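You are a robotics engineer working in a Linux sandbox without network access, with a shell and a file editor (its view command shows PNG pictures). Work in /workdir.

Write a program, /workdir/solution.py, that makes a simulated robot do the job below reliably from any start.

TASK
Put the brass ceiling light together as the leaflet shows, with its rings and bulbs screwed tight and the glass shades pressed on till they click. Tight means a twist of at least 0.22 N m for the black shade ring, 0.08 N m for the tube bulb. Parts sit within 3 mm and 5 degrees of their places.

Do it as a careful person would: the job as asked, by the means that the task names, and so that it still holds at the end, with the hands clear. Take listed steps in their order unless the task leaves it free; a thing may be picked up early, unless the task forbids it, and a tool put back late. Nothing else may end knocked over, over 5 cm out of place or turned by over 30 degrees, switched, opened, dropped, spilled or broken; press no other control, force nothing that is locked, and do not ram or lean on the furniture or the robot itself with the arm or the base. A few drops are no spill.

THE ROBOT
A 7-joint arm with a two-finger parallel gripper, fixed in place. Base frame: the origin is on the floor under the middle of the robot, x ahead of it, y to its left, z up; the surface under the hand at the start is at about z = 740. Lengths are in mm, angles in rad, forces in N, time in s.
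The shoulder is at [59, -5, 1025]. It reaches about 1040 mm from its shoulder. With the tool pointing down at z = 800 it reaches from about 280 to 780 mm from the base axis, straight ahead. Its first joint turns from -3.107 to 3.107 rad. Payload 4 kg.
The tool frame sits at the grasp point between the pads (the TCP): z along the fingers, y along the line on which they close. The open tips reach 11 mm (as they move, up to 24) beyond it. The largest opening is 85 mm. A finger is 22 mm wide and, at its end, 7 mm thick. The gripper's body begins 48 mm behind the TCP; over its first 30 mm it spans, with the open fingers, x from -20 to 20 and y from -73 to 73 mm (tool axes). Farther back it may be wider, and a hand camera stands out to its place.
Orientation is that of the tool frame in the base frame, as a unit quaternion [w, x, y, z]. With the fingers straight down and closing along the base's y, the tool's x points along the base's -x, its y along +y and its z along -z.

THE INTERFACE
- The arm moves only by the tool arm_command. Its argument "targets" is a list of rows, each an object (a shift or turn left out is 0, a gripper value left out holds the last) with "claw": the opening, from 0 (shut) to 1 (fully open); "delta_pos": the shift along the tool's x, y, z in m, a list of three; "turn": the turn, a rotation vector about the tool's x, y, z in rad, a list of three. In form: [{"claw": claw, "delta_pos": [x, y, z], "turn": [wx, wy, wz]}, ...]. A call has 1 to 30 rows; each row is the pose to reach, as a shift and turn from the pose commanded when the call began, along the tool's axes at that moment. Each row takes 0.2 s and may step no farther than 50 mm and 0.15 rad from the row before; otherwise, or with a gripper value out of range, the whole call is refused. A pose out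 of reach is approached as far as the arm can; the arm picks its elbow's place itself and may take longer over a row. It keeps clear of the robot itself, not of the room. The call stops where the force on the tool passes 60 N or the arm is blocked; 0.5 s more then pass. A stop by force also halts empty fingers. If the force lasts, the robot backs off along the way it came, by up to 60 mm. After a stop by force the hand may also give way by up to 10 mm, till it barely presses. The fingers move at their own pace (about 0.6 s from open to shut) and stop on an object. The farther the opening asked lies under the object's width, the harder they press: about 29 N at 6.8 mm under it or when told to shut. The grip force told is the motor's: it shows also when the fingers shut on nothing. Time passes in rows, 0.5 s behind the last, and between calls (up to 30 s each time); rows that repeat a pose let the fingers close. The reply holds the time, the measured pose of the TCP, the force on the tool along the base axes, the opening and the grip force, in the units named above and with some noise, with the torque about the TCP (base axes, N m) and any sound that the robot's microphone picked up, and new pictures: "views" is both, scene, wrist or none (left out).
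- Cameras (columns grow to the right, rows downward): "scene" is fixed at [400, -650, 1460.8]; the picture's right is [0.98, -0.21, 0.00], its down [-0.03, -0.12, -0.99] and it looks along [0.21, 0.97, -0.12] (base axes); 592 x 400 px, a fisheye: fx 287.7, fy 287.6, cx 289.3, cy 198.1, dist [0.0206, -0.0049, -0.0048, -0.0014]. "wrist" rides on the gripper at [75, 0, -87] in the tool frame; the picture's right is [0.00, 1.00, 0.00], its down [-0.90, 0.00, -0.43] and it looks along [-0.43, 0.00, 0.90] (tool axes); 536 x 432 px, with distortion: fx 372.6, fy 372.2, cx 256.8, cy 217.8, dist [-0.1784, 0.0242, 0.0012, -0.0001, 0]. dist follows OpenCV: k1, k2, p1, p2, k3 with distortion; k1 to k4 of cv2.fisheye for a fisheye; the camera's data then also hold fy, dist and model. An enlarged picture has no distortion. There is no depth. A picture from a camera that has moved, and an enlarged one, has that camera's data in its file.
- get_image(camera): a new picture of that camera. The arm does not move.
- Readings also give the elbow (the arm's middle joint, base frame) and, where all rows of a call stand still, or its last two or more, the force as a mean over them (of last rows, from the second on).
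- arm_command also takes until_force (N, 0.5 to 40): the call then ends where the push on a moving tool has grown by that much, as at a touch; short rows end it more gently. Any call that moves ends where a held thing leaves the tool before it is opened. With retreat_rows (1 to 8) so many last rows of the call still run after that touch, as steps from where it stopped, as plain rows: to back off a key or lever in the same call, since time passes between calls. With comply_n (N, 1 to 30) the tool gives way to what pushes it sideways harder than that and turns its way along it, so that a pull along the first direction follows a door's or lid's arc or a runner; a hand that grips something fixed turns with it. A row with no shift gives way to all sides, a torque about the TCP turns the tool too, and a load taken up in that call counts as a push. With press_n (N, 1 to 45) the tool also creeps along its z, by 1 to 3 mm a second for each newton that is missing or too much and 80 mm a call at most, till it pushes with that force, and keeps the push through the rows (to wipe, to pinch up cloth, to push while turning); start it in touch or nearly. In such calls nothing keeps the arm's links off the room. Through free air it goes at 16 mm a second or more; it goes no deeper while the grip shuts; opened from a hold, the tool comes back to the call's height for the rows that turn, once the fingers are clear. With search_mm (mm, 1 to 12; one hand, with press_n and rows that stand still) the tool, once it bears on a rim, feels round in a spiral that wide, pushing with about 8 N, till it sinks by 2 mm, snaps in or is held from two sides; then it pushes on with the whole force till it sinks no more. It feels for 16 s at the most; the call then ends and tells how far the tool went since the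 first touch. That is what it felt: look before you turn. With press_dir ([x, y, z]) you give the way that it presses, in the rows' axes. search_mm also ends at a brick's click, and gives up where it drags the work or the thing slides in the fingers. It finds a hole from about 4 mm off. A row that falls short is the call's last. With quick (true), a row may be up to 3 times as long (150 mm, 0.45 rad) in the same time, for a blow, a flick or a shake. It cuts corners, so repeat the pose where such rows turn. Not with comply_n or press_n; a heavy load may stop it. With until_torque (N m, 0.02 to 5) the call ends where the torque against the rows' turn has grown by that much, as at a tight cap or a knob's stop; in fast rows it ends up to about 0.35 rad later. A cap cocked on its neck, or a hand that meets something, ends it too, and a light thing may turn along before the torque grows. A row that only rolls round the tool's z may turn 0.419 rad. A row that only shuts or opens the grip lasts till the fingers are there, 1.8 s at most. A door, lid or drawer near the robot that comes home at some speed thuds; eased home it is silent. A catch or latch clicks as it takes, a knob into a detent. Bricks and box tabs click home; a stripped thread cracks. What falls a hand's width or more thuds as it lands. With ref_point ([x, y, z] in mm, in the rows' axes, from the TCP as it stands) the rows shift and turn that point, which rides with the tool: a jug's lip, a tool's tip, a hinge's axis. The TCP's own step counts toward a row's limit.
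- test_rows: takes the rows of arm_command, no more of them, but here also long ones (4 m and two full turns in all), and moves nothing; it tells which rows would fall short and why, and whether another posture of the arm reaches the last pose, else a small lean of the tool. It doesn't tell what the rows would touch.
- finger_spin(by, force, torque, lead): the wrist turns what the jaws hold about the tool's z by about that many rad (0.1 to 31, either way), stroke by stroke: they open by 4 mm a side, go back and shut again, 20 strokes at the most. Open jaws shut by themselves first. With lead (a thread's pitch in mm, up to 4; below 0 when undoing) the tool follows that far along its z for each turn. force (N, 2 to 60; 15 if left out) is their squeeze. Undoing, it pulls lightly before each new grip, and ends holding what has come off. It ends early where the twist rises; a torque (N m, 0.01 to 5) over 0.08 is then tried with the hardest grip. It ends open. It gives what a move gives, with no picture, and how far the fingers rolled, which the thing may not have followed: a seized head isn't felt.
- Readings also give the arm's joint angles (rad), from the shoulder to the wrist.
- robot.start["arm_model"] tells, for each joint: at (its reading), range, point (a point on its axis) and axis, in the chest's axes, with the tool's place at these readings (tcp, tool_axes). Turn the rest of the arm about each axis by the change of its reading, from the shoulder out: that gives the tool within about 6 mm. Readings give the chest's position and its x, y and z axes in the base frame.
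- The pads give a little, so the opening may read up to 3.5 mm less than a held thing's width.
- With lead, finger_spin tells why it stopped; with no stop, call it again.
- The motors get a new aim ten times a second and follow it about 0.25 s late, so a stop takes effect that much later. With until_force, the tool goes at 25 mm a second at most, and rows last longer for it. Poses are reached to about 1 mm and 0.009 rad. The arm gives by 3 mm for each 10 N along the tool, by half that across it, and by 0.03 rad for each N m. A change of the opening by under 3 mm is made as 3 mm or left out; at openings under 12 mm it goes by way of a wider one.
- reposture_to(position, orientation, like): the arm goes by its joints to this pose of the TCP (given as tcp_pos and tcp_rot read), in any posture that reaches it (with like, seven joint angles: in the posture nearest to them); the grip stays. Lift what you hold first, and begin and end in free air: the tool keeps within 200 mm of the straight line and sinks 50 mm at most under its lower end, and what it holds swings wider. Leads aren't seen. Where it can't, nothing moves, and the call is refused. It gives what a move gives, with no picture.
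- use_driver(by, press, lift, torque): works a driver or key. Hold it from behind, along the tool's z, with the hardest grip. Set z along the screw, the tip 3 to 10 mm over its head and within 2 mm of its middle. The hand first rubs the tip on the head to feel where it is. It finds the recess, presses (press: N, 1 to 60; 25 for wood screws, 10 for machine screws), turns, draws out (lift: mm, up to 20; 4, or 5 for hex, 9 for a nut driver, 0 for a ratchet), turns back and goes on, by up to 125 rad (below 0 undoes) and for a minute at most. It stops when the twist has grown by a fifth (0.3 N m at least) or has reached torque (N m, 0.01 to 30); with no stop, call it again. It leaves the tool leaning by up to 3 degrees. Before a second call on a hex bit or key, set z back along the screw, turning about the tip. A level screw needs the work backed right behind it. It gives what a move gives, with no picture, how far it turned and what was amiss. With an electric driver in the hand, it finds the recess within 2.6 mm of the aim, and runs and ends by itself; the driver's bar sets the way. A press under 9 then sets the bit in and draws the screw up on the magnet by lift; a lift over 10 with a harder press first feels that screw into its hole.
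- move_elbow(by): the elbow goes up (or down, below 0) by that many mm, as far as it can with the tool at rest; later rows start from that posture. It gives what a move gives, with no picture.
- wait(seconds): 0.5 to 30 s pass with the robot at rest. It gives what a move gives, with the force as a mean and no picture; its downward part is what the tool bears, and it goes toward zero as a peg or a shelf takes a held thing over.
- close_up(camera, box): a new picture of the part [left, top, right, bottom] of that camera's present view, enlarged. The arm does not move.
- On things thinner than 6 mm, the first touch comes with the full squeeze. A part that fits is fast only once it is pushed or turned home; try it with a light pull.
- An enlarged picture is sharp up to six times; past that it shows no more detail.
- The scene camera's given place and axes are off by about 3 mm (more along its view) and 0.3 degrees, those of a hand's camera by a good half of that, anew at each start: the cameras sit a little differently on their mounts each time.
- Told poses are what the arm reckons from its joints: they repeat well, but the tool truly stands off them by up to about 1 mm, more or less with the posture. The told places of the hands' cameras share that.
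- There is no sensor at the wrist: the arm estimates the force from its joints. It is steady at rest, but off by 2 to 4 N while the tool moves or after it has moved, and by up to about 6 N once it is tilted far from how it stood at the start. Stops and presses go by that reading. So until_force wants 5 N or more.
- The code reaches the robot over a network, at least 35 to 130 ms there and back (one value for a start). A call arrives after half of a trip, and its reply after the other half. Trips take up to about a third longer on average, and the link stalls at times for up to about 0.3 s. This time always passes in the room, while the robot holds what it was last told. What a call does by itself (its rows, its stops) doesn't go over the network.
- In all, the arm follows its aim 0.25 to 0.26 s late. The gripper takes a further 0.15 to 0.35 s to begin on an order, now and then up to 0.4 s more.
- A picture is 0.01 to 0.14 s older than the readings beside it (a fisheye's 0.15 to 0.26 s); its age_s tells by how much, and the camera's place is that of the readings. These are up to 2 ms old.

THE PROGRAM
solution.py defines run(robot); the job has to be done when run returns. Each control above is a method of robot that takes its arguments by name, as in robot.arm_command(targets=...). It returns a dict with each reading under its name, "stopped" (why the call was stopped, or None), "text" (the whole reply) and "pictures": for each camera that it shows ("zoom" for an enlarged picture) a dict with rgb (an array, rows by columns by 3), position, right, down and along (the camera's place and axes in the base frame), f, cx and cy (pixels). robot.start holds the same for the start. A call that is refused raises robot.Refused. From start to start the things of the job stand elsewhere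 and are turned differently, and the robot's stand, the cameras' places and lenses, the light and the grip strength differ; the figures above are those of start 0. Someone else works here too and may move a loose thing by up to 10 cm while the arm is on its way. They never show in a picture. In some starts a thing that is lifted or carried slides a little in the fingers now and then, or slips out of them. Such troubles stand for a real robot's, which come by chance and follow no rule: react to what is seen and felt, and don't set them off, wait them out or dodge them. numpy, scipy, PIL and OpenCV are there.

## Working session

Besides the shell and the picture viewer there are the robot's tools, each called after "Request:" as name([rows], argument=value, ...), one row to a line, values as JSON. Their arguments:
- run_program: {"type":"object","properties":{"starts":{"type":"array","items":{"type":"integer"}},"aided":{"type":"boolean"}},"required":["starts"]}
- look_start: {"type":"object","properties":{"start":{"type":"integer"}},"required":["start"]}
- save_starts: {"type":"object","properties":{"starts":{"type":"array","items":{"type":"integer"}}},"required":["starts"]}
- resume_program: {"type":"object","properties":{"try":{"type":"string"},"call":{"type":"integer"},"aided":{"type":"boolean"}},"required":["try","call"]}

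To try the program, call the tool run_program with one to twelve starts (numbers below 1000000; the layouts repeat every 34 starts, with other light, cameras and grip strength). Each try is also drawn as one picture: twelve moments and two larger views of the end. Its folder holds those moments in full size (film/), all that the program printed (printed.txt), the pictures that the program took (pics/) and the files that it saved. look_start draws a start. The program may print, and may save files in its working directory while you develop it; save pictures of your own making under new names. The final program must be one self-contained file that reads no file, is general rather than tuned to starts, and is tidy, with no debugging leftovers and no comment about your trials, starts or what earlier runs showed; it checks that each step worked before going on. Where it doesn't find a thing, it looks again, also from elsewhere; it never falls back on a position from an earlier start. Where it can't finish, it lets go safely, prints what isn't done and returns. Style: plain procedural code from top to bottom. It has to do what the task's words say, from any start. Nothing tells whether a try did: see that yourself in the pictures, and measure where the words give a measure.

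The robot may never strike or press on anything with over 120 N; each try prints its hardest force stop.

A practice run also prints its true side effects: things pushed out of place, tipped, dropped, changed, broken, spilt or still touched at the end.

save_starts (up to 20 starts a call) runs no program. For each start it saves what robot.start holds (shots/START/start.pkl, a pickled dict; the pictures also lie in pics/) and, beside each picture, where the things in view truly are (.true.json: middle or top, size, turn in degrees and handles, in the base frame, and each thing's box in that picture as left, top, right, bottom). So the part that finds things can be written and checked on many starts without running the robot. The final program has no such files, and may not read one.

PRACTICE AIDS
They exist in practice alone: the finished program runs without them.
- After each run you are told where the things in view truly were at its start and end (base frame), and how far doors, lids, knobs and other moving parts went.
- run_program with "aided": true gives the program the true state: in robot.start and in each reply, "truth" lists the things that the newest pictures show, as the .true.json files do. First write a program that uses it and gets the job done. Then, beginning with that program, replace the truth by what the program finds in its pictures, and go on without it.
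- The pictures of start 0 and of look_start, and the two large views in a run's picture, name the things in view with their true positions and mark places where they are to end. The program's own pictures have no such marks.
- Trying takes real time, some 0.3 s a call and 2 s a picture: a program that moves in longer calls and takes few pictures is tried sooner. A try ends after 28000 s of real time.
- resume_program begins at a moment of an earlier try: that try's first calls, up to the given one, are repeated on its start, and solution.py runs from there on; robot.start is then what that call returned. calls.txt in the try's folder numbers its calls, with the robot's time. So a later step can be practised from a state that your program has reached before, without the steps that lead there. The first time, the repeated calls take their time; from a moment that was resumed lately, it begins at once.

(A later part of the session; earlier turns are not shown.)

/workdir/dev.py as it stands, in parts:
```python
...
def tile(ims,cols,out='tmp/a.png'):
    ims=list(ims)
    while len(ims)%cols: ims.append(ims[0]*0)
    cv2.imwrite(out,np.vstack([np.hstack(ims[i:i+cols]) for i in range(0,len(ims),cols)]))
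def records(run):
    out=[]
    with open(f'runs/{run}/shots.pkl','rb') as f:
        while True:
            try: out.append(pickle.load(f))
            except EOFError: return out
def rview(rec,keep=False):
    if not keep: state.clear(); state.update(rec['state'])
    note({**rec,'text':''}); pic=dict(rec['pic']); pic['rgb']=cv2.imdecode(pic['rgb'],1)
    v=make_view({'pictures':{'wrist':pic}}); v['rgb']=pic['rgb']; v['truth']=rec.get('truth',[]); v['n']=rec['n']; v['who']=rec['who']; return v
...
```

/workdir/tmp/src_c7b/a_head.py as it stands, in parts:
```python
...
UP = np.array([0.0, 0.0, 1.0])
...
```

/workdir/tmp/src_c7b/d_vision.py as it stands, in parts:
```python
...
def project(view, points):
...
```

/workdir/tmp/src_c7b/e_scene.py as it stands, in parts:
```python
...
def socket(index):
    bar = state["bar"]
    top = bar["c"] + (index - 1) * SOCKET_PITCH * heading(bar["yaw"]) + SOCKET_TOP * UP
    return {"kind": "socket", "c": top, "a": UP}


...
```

Request:
run_program(starts=[34,35,36,37,38,39,40,41,42,43,44,46], aided=true)

```text
start 34: the program ran to its end; ended at 1051 s after 440 calls; force stops 0; side effects: none; picture: runs/033_start34/film.png
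truly, at the start (base frame, mm): brass light bar middle [605.0, -97.0, 779.0], turned 57.0 degrees; brass shade gallery middle [524.0, -335.0, 747.0], turned -99.0 degrees; brass shade gallery middle [428.0, -126.0, 747.0], turned 96.0 degrees; brass shade gallery middle [584.0, 303.0, 747.0], turned 107.0 degrees; black shade ring middle [422.0, -16.0, 746.0], turned -119.0 degrees; tube bulb middle [502.0, 113.0, 752.0], turned -13.0 degrees; green glass shade middle [433.0, 220.0, 769.0], turned -131.0 degrees; black shade ring middle [396.0, 92.0, 746.0], turned -129.0 degrees; tube bulb middle [721.0, 117.0, 753.0], turned -52.0 degrees; green glass shade middle [379.0, -325.0, 769.0], turned -39.0 degrees; black shade ring middle [392.0, -207.0, 746.0], turned -127.0 degrees; tube bulb middle [783.0, 209.0, 752.0], turned 164.0 degrees; green glass shade middle [774.0, -364.0, 769.0], turned -45.0 degrees
truly, at the end (base frame, mm): brass light bar middle [605.0, -98.0, 779.0], turned 57.0 degrees; brass shade gallery middle [670.0, -2.0, 787.0], turned 143.0 degrees; brass shade gallery middle [542.0, -194.0, 787.0], turned -2.0 degrees; brass shade gallery middle [607.0, -97.0, 787.0], turned 115.0 degrees; black shade ring middle [422.0, -16.0, 746.0], turned -119.0 degrees; tube bulb middle [502.0, 113.0, 752.0], turned -13.0 degrees; green glass shade middle [433.0, 220.0, 769.0], turned -131.0 degrees; black shade ring middle [396.0, 92.0, 746.0], turned -129.0 degrees; tube bulb middle [721.0, 117.0, 753.0], turned -52.0 degrees; green glass shade middle [379.0, -325.0, 769.0], turned -39.0 degrees; black shade ring middle [392.0, -207.0, 746.0], turned -127.0 degrees; green glass shade middle [774.0, -364.0, 769.0], turned -45.0 degrees; bulb rack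 middle [610.0, 165.0, 753.0], turned -90.0 degrees; ceiling light leaflet middle [901.0, -59.0, 873.0], turned -92.0 degrees
The ceiling light is put together.

start 35: the program ran to its end; ended at 1210 s after 511 calls; force stops 0; side effects: none; picture: runs/033_start35/film.png
truly, at the start (base frame, mm): brass light bar middle [563.0, 150.0, 779.0], turned -90.0 degrees; brass shade gallery middle [429.0, -85.0, 747.0], turned -136.0 degrees; brass shade gallery middle [436.0, 36.0, 747.0], turned 45.0 degrees; brass shade gallery middle [427.0, 413.0, 747.0], turned -107.0 degrees; black shade ring middle [420.0, 163.0, 746.0], turned -134.0 degrees; tube bulb middle [700.0, 164.0, 752.0], turned 113.0 degrees; green glass shade middle [602.0, 476.0, 769.0], turned -39.0 degrees; black shade ring middle [709.0, 42.0, 746.0], turned -59.0 degrees; tube bulb middle [463.0, 288.0, 752.0], turned -60.0 degrees; green glass shade middle [580.0, -178.0, 769.0], turned -14.0 degrees; black shade ring middle [686.0, -38.0, 746.0], turned -106.0 degrees; tube bulb middle [728.0, 359.0, 752.0], turned -116.0 degrees; green glass shade middle [775.0, -175.0, 769.0], turned -79.0 degrees
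truly, at the end (base frame, mm): brass light bar middle [563.0, 150.0, 779.0], turned -90.0 degrees; brass shade gallery middle [563.0, 150.0, 787.0], turned -96.0 degrees; brass shade gallery middle [563.0, 266.0, 787.0], turned -150.0 degrees; brass shade gallery middle [564.0, 34.0, 787.0], turned 134.0 degrees; black shade ring middle [420.0, 163.0, 746.0], turned -134.0 degrees; tube bulb middle [700.0, 164.0, 752.0], turned 113.0 degrees; green glass shade middle [602.0, 476.0, 769.0], turned -39.0 degrees; black shade ring middle [709.0, 42.0, 746.0], turned -59.0 degrees; tube bulb middle [463.0, 288.0, 752.0], turned -60.0 degrees; green glass shade middle [613.0, -186.0, 769.0], turned -11.0 degrees; black shade ring middle [686.0, -38.0, 746.0], turned -106.0 degrees; tube bulb middle [728.0, 359.0, 752.0], turned -116.0 degrees; green glass shade middle [775.0, -175.0, 769.0], turned -79.0 degrees; bulb rack middle [610.0, 365.0, 753.0], turned -90.0 degrees
The ceiling light is put together.

start 36: the program ran to its end; ended at 1313 s after 547 calls; force stops 0; side effects: none; picture: runs/033_start36/film.png
truly, at the start (base frame, mm): brass light bar middle [585.0, 70.0, 779.0], turned -90.0 degrees; brass shade gallery middle [405.0, -251.0, 747.0], turned -156.0 degrees; brass shade gallery middle [480.0, -153.0, 747.0], turned -135.0 degrees; brass shade gallery middle [493.0, 231.0, 747.0], turned 70.0 degrees; black shade ring middle [526.0, 412.0, 746.0], turned 15.0 degrees; tube bulb middle [392.0, 303.0, 752.0], turned 66.0 degrees; green glass shade middle [758.0, 372.0, 769.0], turned -17.0 degrees; black shade ring middle [485.0, 78.0, 746.0], turned -123.0 degrees; tube bulb middle [725.0, 209.0, 752.0], turned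 171.0 degrees; green glass shade middle [705.0, -88.0, 769.0], turned 83.0 degrees; black shade ring middle [688.0, 74.0, 746.0], turned -80.0 degrees; tube bulb middle [404.0, 208.0, 752.0], turned 31.0 degrees; green glass shade middle [369.0, 64.0, 769.0], turned 21.0 degrees
truly, at the end (base frame, mm): brass light bar middle [585.0, 70.0, 779.0], turned -90.0 degrees; brass shade gallery middle [585.0, 71.0, 787.0], turned -109.0 degrees; brass shade gallery middle [586.0, -45.0, 787.0], turned -63.0 degrees; brass shade gallery middle [586.0, 185.0, 787.0], turned 0.0 degrees; black shade ring middle [526.0, 412.0, 746.0], turned 15.0 degrees; tube bulb middle [392.0, 303.0, 752.0], turned 66.0 degrees; green glass shade middle [758.0, 372.0, 769.0], turned -17.0 degrees; black shade ring middle [485.0, 78.0, 746.0], turned -123.0 degrees; tube bulb middle [725.0, 209.0, 752.0], turned 171.0 degrees; green glass shade middle [705.0, -88.0, 769.0], turned 83.0 degrees; black shade ring middle [688.0, 74.0, 746.0], turned -80.0 degrees; tube bulb middle [404.0, 208.0, 752.0], turned 31.0 degrees; green glass shade middle [369.0, 64.0, 769.0], turned 21.0 degrees; bulb rack middle [610.0, 349.0, 753.0], turned -92.0 degrees; ceiling light leaflet middle [899.0, 44.0, 873.0], turned -90.0 degrees
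The ceiling light is put together.

start 37: the program ran to its end; ended at 1137 s after 491 calls; force stops 0; side effects: none; picture: runs/033_start37/film.png
truly, at the start (base frame, mm): brass light bar middle [635.0, 70.0, 779.0], turned -90.0 degrees; brass shade gallery middle [481.0, -65.0, 747.0], turned -35.0 degrees; brass shade gallery middle [745.0, 35.0, 747.0], turned -127.0 degrees; brass shade gallery middle [486.0, 378.0, 747.0], turned 147.0 degrees; black shade ring middle [465.0, 113.0, 746.0], turned 33.0 degrees; tube bulb middle [543.0, 182.0, 752.0], turned 80.0 degrees; green glass shade middle [648.0, 423.0, 769.0], turned -68.0 degrees; black shade ring middle [471.0, 231.0, 746.0], turned 122.0 degrees; tube bulb middle [767.0, 153.0, 752.0], turned -129.0 degrees; green glass shade middle [760.0, -81.0, 769.0], turned 140.0 degrees; black shade ring middle [506.0, 39.0, 746.0], turned -139.0 degrees; tube bulb middle [740.0, 246.0, 752.0], turned -5.0 degrees; green glass shade middle [725.0, -227.0, 769.0], turned 94.0 degrees
truly, at the end (base frame, mm): brass light bar middle [635.0, 70.0, 779.0], turned -90.0 degrees; brass shade gallery middle [635.0, -45.0, 787.0], turned -5.0 degrees; brass shade gallery middle [635.0, 69.0, 787.0], turned -90.0 degrees; brass shade gallery middle [636.0, 185.0, 787.0], turned -146.0 degrees; black shade ring middle [465.0, 113.0, 746.0], turned 33.0 degrees; tube bulb middle [543.0, 182.0, 752.0], turned 80.0 degrees; green glass shade middle [648.0, 423.0, 769.0], turned -68.0 degrees; black shade ring middle [471.0, 231.0, 746.0], turned 122.0 degrees; tube bulb middle [767.0, 153.0, 752.0], turned -129.0 degrees; green glass shade middle [760.0, -81.0, 769.0], turned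 140.0 degrees; black shade ring middle [442.0, 19.0, 746.0], turned -114.0 degrees; tube bulb middle [740.0, 246.0, 752.0], turned -5.0 degrees; green glass shade middle [725.0, -227.0, 769.0], turned 94.0 degrees; bulb rack middle [660.0, 315.0, 753.0], turned -90.0 degrees; ceiling light leaflet middle [958.0, 41.0, 873.0], turned -96.0 degrees
The ceiling light is put together.

start 38: the program ran to its end; ended at 1278 s after 519 calls; force stops 0; side effects: none; picture: runs/033_start38/film.png
truly, at the start (base frame, mm): brass light bar middle [419.0, 345.0, 779.0], turned -47.0 degrees; brass shade gallery middle [320.0, 116.0, 747.0], turned -65.0 degrees; brass shade gallery middle [491.0, 419.0, 747.0], turned 85.0 degrees; brass shade gallery middle [169.0, 365.0, 747.0], turned -174.0 degrees; black shade ring middle [191.0, 267.0, 746.0], turned 125.0 degrees; tube bulb middle [337.0, 311.0, 752.0], turned -72.0 degrees; green glass shade middle [276.0, 674.0, 769.0], turned -38.0 degrees; black shade ring middle [438.0, 122.0, 746.0], turned 179.0 degrees; tube bulb middle [272.0, 260.0, 752.0], turned 36.0 degrees; green glass shade middle [590.0, 91.0, 769.0], turned 17.0 degrees; black shade ring middle [391.0, 204.0, 746.0], turned 16.0 degrees; tube bulb middle [100.0, 461.0, 752.0], turned 152.0 degrees; green glass shade middle [680.0, 165.0, 769.0], turned -119.0 degrees; bulb rack middle [279.0, 513.0, 753.0], turned -45.0 degrees
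truly, at the end (base frame, mm): brass light bar middle [419.0, 345.0, 779.0], turned -47.0 degrees; brass shade gallery middle [339.0, 429.0, 787.0], turned -113.0 degrees; brass shade gallery middle [497.0, 262.0, 787.0], turned -104.0 degrees; brass shade gallery middle [418.0, 344.0, 787.0], turned 127.0 degrees; black shade ring middle [188.0, 268.0, 746.0], turned 125.0 degrees; tube bulb middle [257.0, 320.0, 752.0], turned -8.0 degrees; green glass shade middle [276.0, 674.0, 769.0], turned -38.0 degrees; black shade ring middle [438.0, 122.0, 746.0], turned 179.0 degrees; tube bulb middle [227.0, 275.0, 752.0], turned 162.0 degrees; green glass shade middle [590.0, 91.0, 769.0], turned 17.0 degrees; black shade ring middle [391.0, 204.0, 746.0], turned 16.0 degrees; tube bulb middle [100.0, 461.0, 752.0], turned 152.0 degrees; green glass shade middle [680.0, 165.0, 769.0], turned -119.0 degrees; ceiling light leaflet middle [628.0, 518.0, 873.0], turned -45.0 degrees; bulb rack middle [279.0, 513.0, 753.0], turned -45.0 degrees
The ceiling light is put together.

start 39: the program ran to its end; ended at 1402 s after 587 calls; force stops 0; side effects: none; picture: runs/033_start39/film.png
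truly, at the start (base frame, mm): brass light bar middle [635.0, -30.0, 779.0], turned -90.0 degrees; brass shade gallery middle [495.0, -178.0, 747.0], turned -180.0 degrees; brass shade gallery middle [474.0, 173.0, 747.0], turned 60.0 degrees; brass shade gallery middle [519.0, -88.0, 747.0], turned 147.0 degrees; black shade ring middle [514.0, 254.0, 746.0], turned 106.0 degrees; tube bulb middle [722.0, 63.0, 752.0], turned 101.0 degrees; green glass shade middle [647.0, 324.0, 769.0], turned 145.0 degrees; black shade ring middle [507.0, 63.0, 746.0], turned -94.0 degrees; tube bulb middle [822.0, 306.0, 752.0], turned 96.0 degrees; green glass shade middle [729.0, -153.0, 769.0], turned 32.0 degrees; black shade ring middle [833.0, -282.0, 746.0], turned -130.0 degrees; tube bulb middle [746.0, 267.0, 752.0], turned 77.0 degrees; green glass shade middle [528.0, -301.0, 769.0], turned 170.0 degrees
truly, at the end (base frame, mm): brass light bar middle [635.0, -30.0, 779.0], turned -90.0 degrees; brass shade gallery middle [636.0, -144.0, 787.0], turned -117.0 degrees; brass shade gallery middle [634.0, 85.0, 787.0], turned 35.0 degrees; brass shade gallery middle [636.0, -29.0, 787.0], turned 177.0 degrees; black shade ring middle [514.0, 254.0, 746.0], turned 106.0 degrees; tube bulb middle [722.0, 63.0, 752.0], turned 101.0 degrees; green glass shade middle [647.0, 324.0, 769.0], turned 145.0 degrees; black shade ring middle [507.0, 63.0, 746.0], turned -94.0 degrees; tube bulb middle [822.0, 306.0, 752.0], turned 96.0 degrees; green glass shade middle [729.0, -153.0, 769.0], turned 32.0 degrees; black shade ring middle [833.0, -282.0, 746.0], turned -130.0 degrees; tube bulb middle [746.0, 267.0, 752.0], turned 77.0 degrees; green glass shade middle [528.0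, -301.0, 769.0], turned 170.0 degrees; bulb rack middle [660.0, 215.0, 753.0], turned -90.0 degrees; ceiling light leaflet middle [904.0, 10.0, 873.0], turned -91.0 degrees
The ceiling light is put together.

start 40: the program ran to its end; ended at 1153 s after 492 calls; force stops 0; side effects: none; picture: runs/033_start40/film.png
truly, at the start (base frame, mm): brass light bar middle [585.0, -30.0, 779.0], turned -90.0 degrees; brass shade gallery middle [454.0, -133.0, 747.0], turned 81.0 degrees; brass shade gallery middle [465.0, -35.0, 747.0], turned -91.0 degrees; brass shade gallery middle [452.0, 84.0, 747.0], turned 76.0 degrees; black shade ring middle [376.0, -76.0, 746.0], turned 141.0 degrees; tube bulb middle [490.0, 195.0, 752.0], turned -104.0 degrees; green glass shade middle [761.0, 300.0, 769.0], turned 74.0 degrees; black shade ring middle [436.0, -338.0, 746.0], turned -42.0 degrees; tube bulb middle [617.0, 355.0, 752.0], turned 86.0 degrees; green glass shade middle [647.0, -322.0, 769.0], turned 32.0 degrees; black shade ring middle [503.0, -243.0, 746.0], turned -4.0 degrees; tube bulb middle [406.0, 186.0, 752.0], turned -6.0 degrees; green glass shade middle [694.0, -174.0, 769.0], turned 153.0 degrees; bulb rack middle [630.0, 233.0, 753.0], turned -79.0 degrees
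truly, at the end (base frame, mm): brass light bar middle [585.0, -30.0, 779.0], turned -90.0 degrees; brass shade gallery middle [585.0, 86.0, 787.0], turned 175.0 degrees; brass shade gallery middle [585.0, -144.0, 787.0], turned -54.0 degrees; brass shade gallery middle [585.0, -29.0, 787.0], turned 138.0 degrees; black shade ring middle [376.0, -76.0, 746.0], turned 141.0 degrees; tube bulb middle [490.0, 195.0, 752.0], turned -104.0 degrees; green glass shade middle [760.0, 297.0, 769.0], turned 73.0 degrees; black shade ring middle [436.0, -338.0, 746.0], turned -42.0 degrees; tube bulb middle [617.0, 355.0, 752.0], turned 86.0 degrees; green glass shade middle [647.0, -322.0, 769.0], turned 32.0 degrees; black shade ring middle [503.0, -243.0, 746.0], turned -4.0 degrees; tube bulb middle [406.0, 186.0, 752.0], turned -6.0 degrees; green glass shade middle [694.0, -174.0, 769.0], turned 153.0 degrees; bulb rack middle [608.0, 254.0, 753.0], turned -79.0 degrees; ceiling light leaflet middle [903.0, 11.0, 873.0], turned -99.0 degrees
The ceiling light is put together.

start 41: the program ran to its end; ended at 1999 s after 778 calls; force stops 0; side effects: none; picture: runs/033_start41/film.png
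truly, at the start (base frame, mm): brass light bar middle [506.0, 251.0, 779.0], turned -45.0 degrees; brass shade gallery middle [677.0, -2.0, 747.0], turned -99.0 degrees; brass shade gallery middle [186.0, 336.0, 747.0], turned -112.0 degrees; brass shade gallery middle [407.0, 617.0, 747.0], turned -14.0 degrees; black shade ring middle [486.0, 448.0, 746.0], turned 38.0 degrees; tube bulb middle [423.0, 153.0, 752.0], turned 103.0 degrees; green glass shade middle [344.0, 280.0, 769.0], turned 23.0 degrees; black shade ring middle [675.0, 233.0, 746.0], turned -85.0 degrees; tube bulb middle [582.0, 340.0, 752.0], turned -76.0 degrees; green glass shade middle [471.0, -19.0, 769.0], turned -106.0 degrees; black shade ring middle [529.0, 75.0, 746.0], turned 6.0 degrees; tube bulb middle [362.0, 376.0, 752.0], turned 27.0 degrees; green glass shade middle [762.0, 96.0, 769.0], turned -65.0 degrees; bulb rack middle [350.0, 442.0, 753.0], turned -45.0 degrees
truly, at the end (base frame, mm): brass light bar middle [506.0, 251.0, 779.0], turned -45.0 degrees; brass shade gallery middle [472.0, 286.0, 784.0], turned 73.0 degrees; brass shade gallery middle [506.0, 250.0, 787.0], turned -85.0 degrees; brass shade gallery middle [587.0, 171.0, 787.0], turned -78.0 degrees; black shade ring middle [486.0, 448.0, 746.0], turned 38.0 degrees; tube bulb middle [423.0, 153.0, 752.0], turned 103.0 degrees; green glass shade middle [344.0, 280.0, 769.0], turned 23.0 degrees; black shade ring middle [738.0, 227.0, 746.0], turned -106.0 degrees; tube bulb middle [582.0, 340.0, 752.0], turned -76.0 degrees; green glass shade middle [471.0, -19.0, 769.0], turned -106.0 degrees; black shade ring middle [529.0, 75.0, 746.0], turned 6.0 degrees; tube bulb middle [362.0, 376.0, 752.0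], turned 27.0 degrees; green glass shade middle [762.0, 96.0, 769.0], turned -65.0 degrees; bulb rack middle [350.0, 442.0, 753.0], turned -45.0 degrees; ceiling light leaflet middle [711.0, 441.0, 873.0], turned -48.0 degrees
Not done: no further gallery could be found, taken or put on. Still to mount: 1 x gallery, 3 x ring, 3 x bulb, 3 x shade.

start 42: the program ran to its end; ended at 952 s after 422 calls; force stops 0; side effects: none; picture: runs/033_start42/film.png
truly, at the start (base frame, mm): brass light bar middle [585.0, -30.0, 779.0], turned -90.0 degrees; brass shade gallery middle [689.0, -100.0, 747.0], turned 44.0 degrees; brass shade gallery middle [469.0, 68.0, 747.0], turned 159.0 degrees; brass shade gallery middle [584.0, 337.0, 747.0], turned 133.0 degrees; black shade ring middle [378.0, -53.0, 746.0], turned -165.0 degrees; tube bulb middle [420.0, 258.0, 752.0], turned -126.0 degrees; green glass shade middle [684.0, 127.0, 769.0], turned -126.0 degrees; black shade ring middle [505.0, -326.0, 746.0], turned -30.0 degrees; tube bulb middle [726.0, 226.0, 752.0], turned 36.0 degrees; green glass shade middle [378.0, -180.0, 769.0], turned -45.0 degrees; black shade ring middle [589.0, -342.0, 746.0], turned -29.0 degrees; tube bulb middle [459.0, -55.0, 752.0], turned -73.0 degrees; green glass shade middle [729.0, -322.0, 769.0], turned -124.0 degrees; bulb rack middle [610.0, 215.0, 753.0], turned -90.0 degrees
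truly, at the end (base frame, mm): brass light bar middle [585.0, -30.0, 779.0], turned -90.0 degrees; brass shade gallery middle [585.0, 80.0, 816.0], turned 47.0 degrees; brass shade gallery middle [586.0, -146.0, 787.0], turned 124.0 degrees; brass shade gallery middle [586.0, -29.0, 787.0], turned 151.0 degrees; black shade ring middle [378.0, -53.0, 746.0], turned -165.0 degrees; tube bulb middle [420.0, 258.0, 752.0], turned -126.0 degrees; green glass shade middle [684.0, 127.0, 769.0], turned -126.0 degrees; black shade ring middle [505.0, -326.0, 746.0], turned -30.0 degrees; tube bulb middle [726.0, 226.0, 752.0], turned 36.0 degrees; green glass shade middle [378.0, -180.0, 769.0], turned -45.0 degrees; black shade ring middle [589.0, -342.0, 746.0], turned -29.0 degrees; tube bulb middle [459.0, -55.0, 752.0], turned -73.0 degrees; green glass shade middle [729.0, -322.0, 769.0], turned -124.0 degrees; bulb rack middle [610.0, 215.0, 753.0], turned -90.0 degrees; ceiling light leaflet middle [873.0, 64.0, 873.0], turned -93.0 degrees
The ceiling light is put together.

start 43: the program ran to its end; ended at 1802 s after 748 calls; force stops 0; side effects: none; picture: runs/033_start43/film.png
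truly, at the start (base frame, mm): brass light bar middle [638.0, -90.0, 779.0], turned -95.0 degrees; brass shade gallery middle [732.0, -368.0, 747.0], turned 27.0 degrees; brass shade gallery middle [433.0, -263.0, 747.0], turned 66.0 degrees; brass shade gallery middle [528.0, 277.0, 747.0], turned 93.0 degrees; black shade ring middle [354.0, -119.0, 746.0], turned 171.0 degrees; tube bulb middle [579.0, 211.0, 752.0], turned 78.0 degrees; green glass shade middle [366.0, 188.0, 769.0], turned -120.0 degrees; black shade ring middle [513.0, -134.0, 746.0], turned 42.0 degrees; tube bulb middle [415.0, -61.0, 752.0], turned 78.0 degrees; green glass shade middle [426.0, -400.0, 769.0], turned 152.0 degrees; black shade ring middle [480.0, -58.0, 746.0], turned 112.0 degrees; tube bulb middle [718.0, 198.0, 752.0], turned 102.0 degrees; green glass shade middle [559.0, -336.0, 769.0], turned -109.0 degrees; bulb rack middle [560.0, 165.0, 753.0], turned -90.0 degrees
truly, at the end (base frame, mm): brass light bar middle [638.0, -90.0, 779.0], turned -95.0 degrees; brass shade gallery middle [628.0, -205.0, 787.0], turned 116.0 degrees; brass shade gallery middle [637.0, -90.0, 787.0], turned 126.0 degrees; brass shade gallery middle [649.0, 25.0, 787.0], turned 121.0 degrees; black shade ring middle [354.0, -119.0, 746.0], turned 171.0 degrees; tube bulb middle [579.0, 211.0, 752.0], turned 78.0 degrees; green glass shade middle [366.0, 188.0, 769.0], turned -120.0 degrees; black shade ring middle [513.0, -134.0, 746.0], turned 42.0 degrees; tube bulb middle [415.0, -61.0, 752.0], turned 78.0 degrees; green glass shade middle [426.0, -400.0, 769.0], turned 152.0 degrees; black shade ring middle [480.0, -58.0, 746.0], turned 112.0 degrees; tube bulb middle [718.0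, 198.0, 752.0], turned 102.0 degrees; green glass shade middle [559.0, -336.0, 769.0], turned -109.0 degrees; bulb rack middle [560.0, 165.0, 753.0], turned -90.0 degrees; ceiling light leaflet middle [852.0, -80.0, 873.0], turned -85.0 degrees
The ceiling light is put together.

start 44: the program ran to its end; ended at 1764 s after 723 calls; force stops 0; side effects: none; picture: runs/033_start44/film.png
truly, at the start (base frame, mm): brass light bar middle [553.0, -55.0, 779.0], turned -101.0 degrees; brass shade gallery middle [563.0, -279.0, 747.0], turned 106.0 degrees; brass shade gallery middle [694.0, -218.0, 747.0], turned -141.0 degrees; brass shade gallery middle [412.0, 156.0, 747.0], turned 15.0 degrees; black shade ring middle [695.0, 33.0, 746.0], turned 14.0 degrees; tube bulb middle [405.0, -85.0, 752.0], turned 46.0 degrees; green glass shade middle [462.0, 246.0, 769.0], turned 85.0 degrees; black shade ring middle [681.0, -43.0, 746.0], turned 53.0 degrees; tube bulb middle [403.0, 21.0, 752.0], turned 57.0 degrees; green glass shade middle [374.0, -249.0, 769.0], turned -55.0 degrees; black shade ring middle [383.0, -163.0, 746.0], turned 2.0 degrees; tube bulb middle [558.0, 259.0, 752.0], turned 103.0 degrees; green glass shade middle [495.0, -388.0, 769.0], turned 94.0 degrees; bulb rack middle [610.0, 165.0, 753.0], turned -90.0 degrees
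truly, at the end (base frame, mm): brass light bar middle [553.0, -55.0, 779.0], turned -101.0 degrees; brass shade gallery middle [576.0, 58.0, 787.0], turned 160.0 degrees; brass shade gallery middle [530.0, -167.0, 787.0], turned 122.0 degrees; brass shade gallery middle [553.0, -55.0, 787.0], turned 30.0 degrees; black shade ring middle [695.0, 33.0, 746.0], turned 14.0 degrees; tube bulb middle [405.0, -85.0, 752.0], turned 46.0 degrees; green glass shade middle [462.0, 246.0, 769.0], turned 85.0 degrees; black shade ring middle [681.0, -43.0, 746.0], turned 53.0 degrees; tube bulb middle [403.0, 21.0, 752.0], turned 57.0 degrees; green glass shade middle [374.0, -249.0, 769.0], turned -55.0 degrees; black shade ring middle [383.0, -163.0, 746.0], turned 2.0 degrees; tube bulb middle [558.0, 259.0, 752.0], turned 103.0 degrees; green glass shade middle [495.0, -388.0, 769.0], turned 94.0 degrees; bulb rack middle [610.0, 165.0, 753.0], turned -90.0 degrees; ceiling light leaflet middle [884.0, -111.0, 873.0], turned -96.0 degrees
The ceiling light is put together.

start 46: the program ran to its end; ended at 1671 s after 680 calls; force stops 0; side effects: none; picture: runs/033_start46/film.png
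truly, at the start (base frame, mm): brass light bar middle [635.0, 70.0, 779.0], turned -90.0 degrees; brass shade gallery middle [564.0, -254.0, 747.0], turned 62.0 degrees; brass shade gallery middle [514.0, 86.0, 747.0], turned -30.0 degrees; brass shade gallery middle [729.0, 218.0, 747.0], turned 23.0 degrees; black shade ring middle [738.0, 72.0, 746.0], turned -44.0 degrees; tube bulb middle [717.0, 398.0, 752.0], turned -160.0 degrees; green glass shade middle [476.0, 368.0, 769.0], turned -119.0 degrees; black shade ring middle [719.0, -5.0, 746.0], turned -178.0 degrees; tube bulb middle [481.0, 202.0, 752.0], turned -42.0 degrees; green glass shade middle [746.0, -117.0, 769.0], turned -126.0 degrees; black shade ring middle [494.0, -9.0, 746.0], turned -88.0 degrees; tube bulb middle [427.0, 172.0, 752.0], turned -71.0 degrees; green glass shade middle [718.0, -230.0, 769.0], turned 71.0 degrees; bulb rack middle [660.0, 315.0, 753.0], turned -90.0 degrees
truly, at the end (base frame, mm): brass light bar middle [635.0, 70.0, 779.0], turned -90.0 degrees; brass shade gallery middle [634.0, 71.0, 787.0], turned 94.0 degrees; brass shade gallery middle [634.0, -45.0, 787.0], turned -83.0 degrees; brass shade gallery middle [636.0, 186.0, 787.0], turned 45.0 degrees; black shade ring middle [738.0, 72.0, 746.0], turned -44.0 degrees; tube bulb middle [717.0, 398.0, 752.0], turned -160.0 degrees; green glass shade middle [476.0, 368.0, 769.0], turned -119.0 degrees; black shade ring middle [719.0, -5.0, 746.0], turned -178.0 degrees; tube bulb middle [481.0, 202.0, 752.0], turned -42.0 degrees; green glass shade middle [746.0, -117.0, 769.0], turned -126.0 degrees; black shade ring middle [494.0, -9.0, 746.0], turned -88.0 degrees; tube bulb middle [427.0, 172.0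, 752.0], turned -71.0 degrees; green glass shade middle [718.0, -230.0, 769.0], turned 71.0 degrees; bulb rack middle [660.0, 315.0, 753.0], turned -90.0 degrees; ceiling light leaflet middle [951.0, -2.0, 873.0], turned -98.0 degrees
The ceiling light is put together.
```

```bash
cd /workdir; cat > tmp/v2.py <<'E'
exec(open('dev.py').read())
ims=[]
for s in (34,35,36,37,38,39,40,41,42,43,44,46):
    r=records(f'033_start{s}')[-1]
    v=rview(r); u,w=project(v,socket(1)['c']-30*UP)
    im=cv2.getRectSubPix(v['rgb'][:,:,::-1].copy(),(440,260),(float(u),float(w))); cv2.putText(im,str(s),(5,20),0,.6,(255,255,255),2); ims.append(im)
tile(ims,3)
E
python3 tmp/v2.py; n=$(grep -n DROP runs/033_start42/log.txt | tail -1 | cut -d: -f1); tail -n +$n runs/033_start42/log.txt | grep -v -E "survey|travel" | cut -c1-170 | sed 's/assemble.mount_three.//; s/mount_three.//' | head -40; grep -E "^stray" runs/033_start41/log.txt | tail -8 | sed 's/array//g; s/  */ /g' | cut -c1-170
```

```text
DROP 0 [-2.27 45.06 38.33]
 326 check_bar/inspect/look t=736 p=[555.7, -30.2, 1058.1] F=[0.0, 1.6, -0.4] w=84.8  {'views': 'wrist'}  ['mean force: [0.08, 1.42, -0.3]']
 328 find_fallen/measure_seat/inspect/look t=739 p=[599.4, -150.6, 936.3] F=[-0.2, 0.5, -0.8] w=85.3  {'views': 'wrist'}  ['mean force: [-0.15, 0.52, -0.74]']
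seat gallery 32.5 0.4 -0.2
 329 find_fallen/press/reach_around/set_jaws t=740 p=[599.5, -150.6, 936.4] F=[-0.2, 0.6, -0.7] w=81.9    ['mean force: [-0.15, 0.52, -0.73]']
 331 find_fallen/press/reach_around/move t=745 p=[585.4, -146.8, 801.0] F=[-0.5, 1.1, -0.1] w=81.9  {'until_force': 8}  
 332 find_fallen/press/set_jaws t=747 p=[585.9, -145.5, 803.9] F=[0.2, 3.8, 2.7] w=26.9    ['mean force: [-0.2, 2.61, 1.83]']
 333 find_fallen/press/set_jaws t=749 p=[585.8, -145.7, 803.8] F=[0.4, 1.4, -0.7] w=85.3    ['mean force: [0.4, 1.49, -0.7]']
 334 find_fallen/press/move t=750 p=[584.9, -147.5, 864.5] F=[-1.0, 0.7, -0.5] w=85.3    
 336 find_stray/inspect/look t=757 p=[588.5, -101.3, 937.2] F=[-0.3, 0.6, -0.1] w=85.3  {'views': 'wrist'}  ['mean force: [-0.32, 0.6, -0.07]']
 338 find_stray/inspect/look t=763 p=[578.1, -92.6, 937.0] F=[-0.5, 1.9, -0.8] w=85.3  {'views': 'wrist'}  ['mean force: [-0.48, 1.83, -0.84]']
 340 find_stray/inspect/look t=769 p=[591.2, -88.8, 937.4] F=[-0.3, -0.6, -0.9] w=85.3  {'views': 'wrist'}  ['mean force: [-0.23, -0.56, -0.83]']
stray [585.73 -94.2  773.03] 3 {'kind': 'gallery', 'c': array([580.5 , -95.22, 771.15]), 'a': array([ 0.06, -0.  ,  1.  ])} 0.6089126
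 341 take_part/pick/go_before/set_jaws t=774 p=[591.2, -88.8, 937.5] F=[-0.2, -0.7, -0.8] w=78.3    ['mean force: [-0.22, -0.62, -0.84]']
 343 take_part/pick/look t=776 p=[586.0, -96.0, 884.5] F=[-1.0, 0.7, -1.0] w=78.3  {'views': 'wrist'}  ['mean force: [-0.99, 0.75, -1.06]']
 344 pick/lift/grip/go_before/set_jaws t=776 p=[586.1, -96.0, 884.5] F=[-1.0, 0.7, -1.0] w=78.3    ['mean force: [-1.0, 0.76, -1.09]']
 346 pick/lift/grip/move t=782 p=[581.9, -95.8, 784.5] F=[-0.3, 0.6, 0.5] w=78.3  {'until_force': 8}  
 347 take_part/pick/lift/grip/set_jaws t=784 p=[582.2, -95.8, 786.3] F=[-1.6, 0.6, 3.5] w=57.5    ['mean force: [-0.6, 0.54, 2.26]']
 348 take_part/pick/lift/move t=787 p=[582.6, -95.9, 865.0] F=[0.2, 1.2, -2.4] w=57.5  {'until_force': 12}  
 350 take_part/lay_down/inspect/look t=792 p=[550.1, 296.8, 1067.0] F=[-0.2, 0.2, -0.8] w=57.5  {'views': 'wrist'}  ['mean force: [-0.19, 0.2, -0.8]']
 352 take_part/lay_down/move t=801 p=[566.6, 329.0, 762.5] F=[-0.8, 0.4, -0.7] w=57.5  {'until_force': 7} STOP stopped in row 23: the force on the tool change
 353 take_part/lay_down/let_go/set_jaws t=802 p=[566.5, 329.0, 762.4] F=[-0.7, 0.8, -1.1] w=74.8    ['mean force: [-0.72, 0.73, -1.07]']
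 354 take_part/lay_down/let_go/move t=803 p=[565.5, 329.4, 822.3] F=[-1.3, -0.7, -1.7] w=74.8    
 401 check_bar/inspect/look t=906 p=[555.7, -30.1, 1057.8] F=[0.1, 1.4, -1.0] w=85.3  {'views': 'wrist'}  ['mean force: [0.17, 1.47, -0.99]']
 402 take_part/pick/go_before/set_jaws t=907 p=[555.7, -30.1, 1057.7] F=[0.2, 1.5, -1.0] w=78.3    ['mean force: [0.18, 1.46, -1.02]']
 404 take_part/pick/look t=911 p=[567.2, 327.3, 862.4] F=[-0.7, -0.1, 0.0] w=78.3  {'views': 'wrist'}  ['mean force: [-0.7, -0.11, -0.01]']
 405 pick/lift/grip/go_before/set_jaws t=912 p=[567.3, 327.3, 862.5] F=[-0.6, -0.1, 0.0] w=78.3    ['mean force: [-0.66, -0.12, 0.03]']
 407 pick/lift/grip/move t=918 p=[567.7, 329.3, 761.6] F=[0.2, 0.3, -0.3] w=78.3  {'until_force': 8}  
 408 take_part/pick/lift/grip/set_jaws t=920 p=[567.3, 329.5, 761.5] F=[0.0, 0.2, -0.2] w=58.0    ['mean force: [-0.05, 0.31, -0.1]']
 409 take_part/pick/lift/move t=924 p=[567.5, 329.7, 841.4] F=[-0.9, -0.8, -1.6] w=58.0  {'until_force': 12}  
 413 put_on/put_on/move t=931 p=[584.7, -146.5, 860.9] F=[-0.8, 1.4, -1.4] w=58.0    
 414 put_on/put_on/move t=936 p=[585.5, -146.8, 801.4] F=[-2.2, 0.3, -1.3] w=58.0  {'until_force': 7} STOP stopped in row 23: the force on the tool changed by
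underside gallery 40.4 (0, 0)
 415 put_on/put_on/let_go/set_jaws t=937 p=[585.4, -146.9, 801.4] F=[-1.5, 0.4, -1.3] w=74.8    ['mean force: [-1.71, 0.42, -1.22]']
 416 put_on/put_on/let_go/move t=938 p=[585.1, -147.0, 862.0] F=[-0.5, 0.2, -0.3] w=74.8    
 418 fasten/measure_seat/inspect/look t=942 p=[544.0, -125.3, 929.9] F=[0.6, 0.3, -0.8] w=74.8  {'views': 'wrist'}  ['mean force: [0.69, 0.4, -0.76]']
seat gallery 39.4 0.57 -0.04
 420 fasten/check_bar/inspect/look t=948 p=[555.3, -36.7, 1057.4] F=[-0.6, 0.1, -0.4] w=74.8  {'views': 'wrist'}  ['mean force: [-0.65, 0.13, -0.35]']
 422 assemble/inspect/look t=952 p=[484.4, -28.5, 993.5] F=[1.2, 0.2, -0.2] w=74.8  {'views': 'wrist'}  ['mean force: [1.25, 0.28, -0.32]']
cpu 222.962792204
stray [550.99 207.12 773.54] 3 {'kind': 'gallery', 'c': ([551. , 225.47, 774.48]), 'a': ([0.12, 0.06, 0.99])} 0.28496528
stray [461.76 295.31 773.54] 3 {'kind': 'gallery', 'c': ([482.03, 296.11, 771.75]), 'a': ([ 0.02, -0. , 1. ])} 0.42023233
stray [550.94 207.11 773.54] 3 {'kind': 'gallery', 'c': ([547.15, 228.93, 774.03]), 'a': ([0.01, 0.13, 0.99])} 0.26061517
stray [462.1 295.7 773.54] 3 {'kind': 'gallery', 'c': ([485.88, 290.53, 770.54]), 'a': ([-0., 0., 1.])} 0.45189658
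stray [551.13 207.08 773.54] 3 {'kind': 'gallery', 'c': ([551.24, 225.61, 774.03]), 'a': ([0.12, 0.06, 0.99])} 0.27630356
stray [461.86 295.22 773.54] 3 {'kind': 'gallery', 'c': ([489.56, 283.73, 774.6 ]), 'a': ([-0. , 0.14, 0.99])} 0.3865012633917638
stray [461.86 295.24 773.54] 3 {'kind': 'gallery', 'c': ([487.08, 287.93, 773.29]), 'a': ([0.01, 0.13, 0.99])} 0.44062334
stray [551.15 207.11 773.54] 3 {'kind': 'gallery', 'c': ([588.52, 170.67, 771.5 ]), 'a': ([-0.29, 0.2 , -0.93])} 0.32335097818199643
```

View /workdir/tmp/a.png

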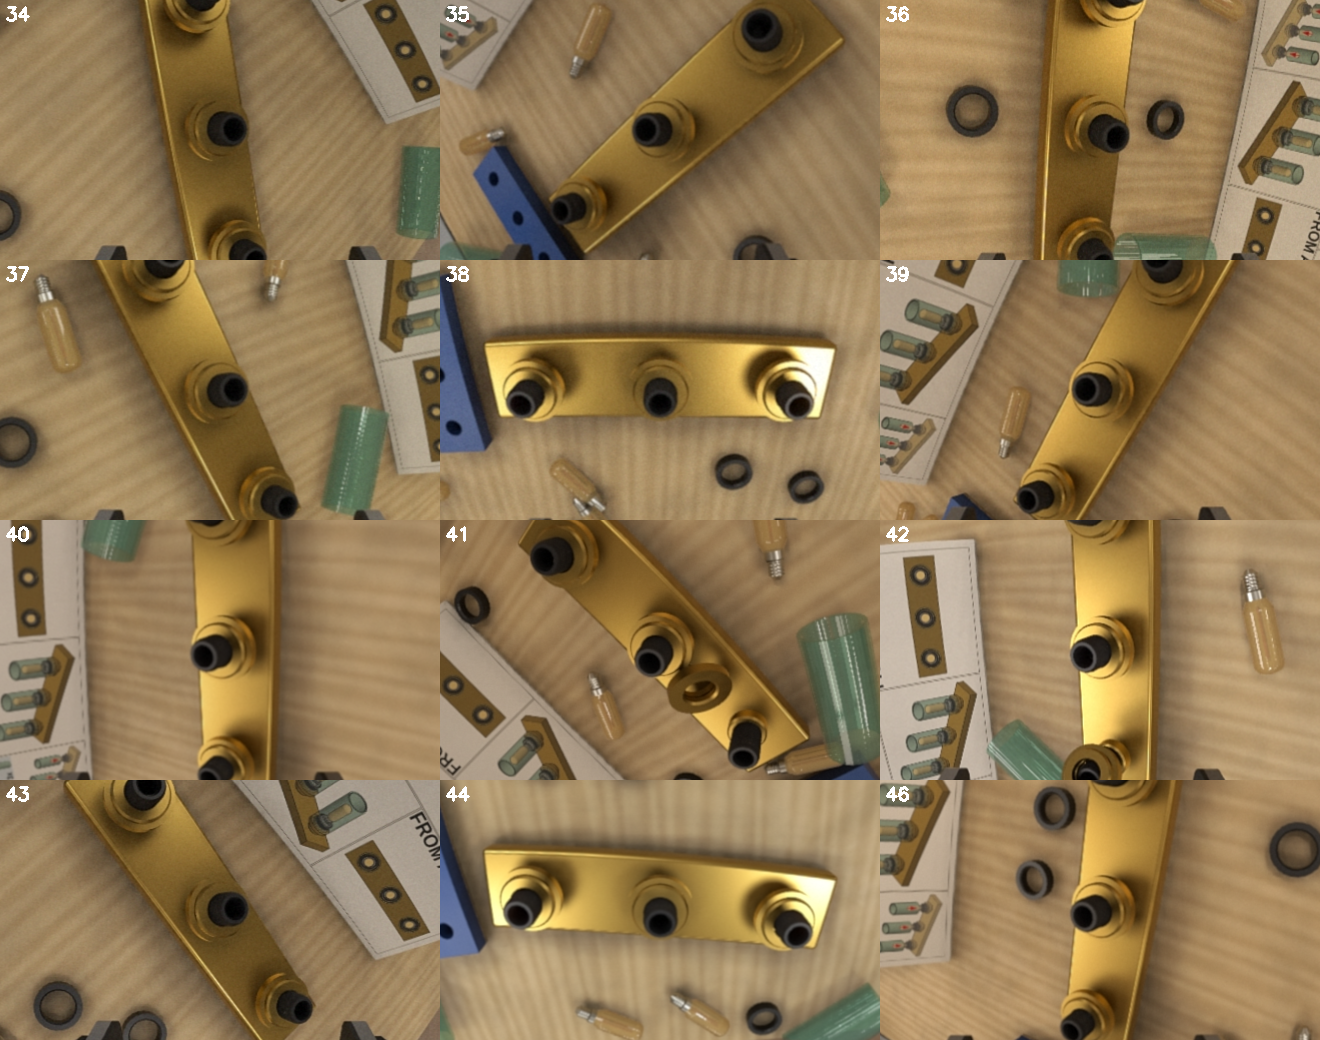

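```bash
cd /workdir && ls && wc -l src/*.py && cat build.sh && ls runs | tail -30
```

```text
build.sh
clean.py
dev.py
lg.sh
lib0.py
mont.py
ov.py
pics
runs
shots
solution.py
src
start0
tmp
  107 src/a_head.py
  274 src/b_arm.py
  311 src/d_vision.py
   10 src/dbg.py
    6 src/dbg2.py
   16 src/dbg_truth.py
   40 src/dbgw.py
  298 src/e_scene.py
  165 src/f_plan.py
  316 src/g_handle.py
   65 src/z_main.py
 1608 total
#!/bin/bash
# usage: build.sh [main.py] ; dev build with the logging wrapper
cd /workdir
cat src/[a-y]_*.py ${1:-src/z_main.py} src/dbgw.py > solution.py
python3 -c "import ast;ast.parse(open('solution.py').read())"
031_start432
031_start434
031_start436
031_start437
031_start438
031_start439
032_start0
032_start1
032_start10
032_start12
032_start2
032_start3
032_start4
032_start5
032_start6
032_start7
032_start8
032_start9
033_start34
033_start35
033_start36
033_start37
033_start38
033_start39
033_start40
033_start41
033_start42
033_start43
033_start44
033_start46
```

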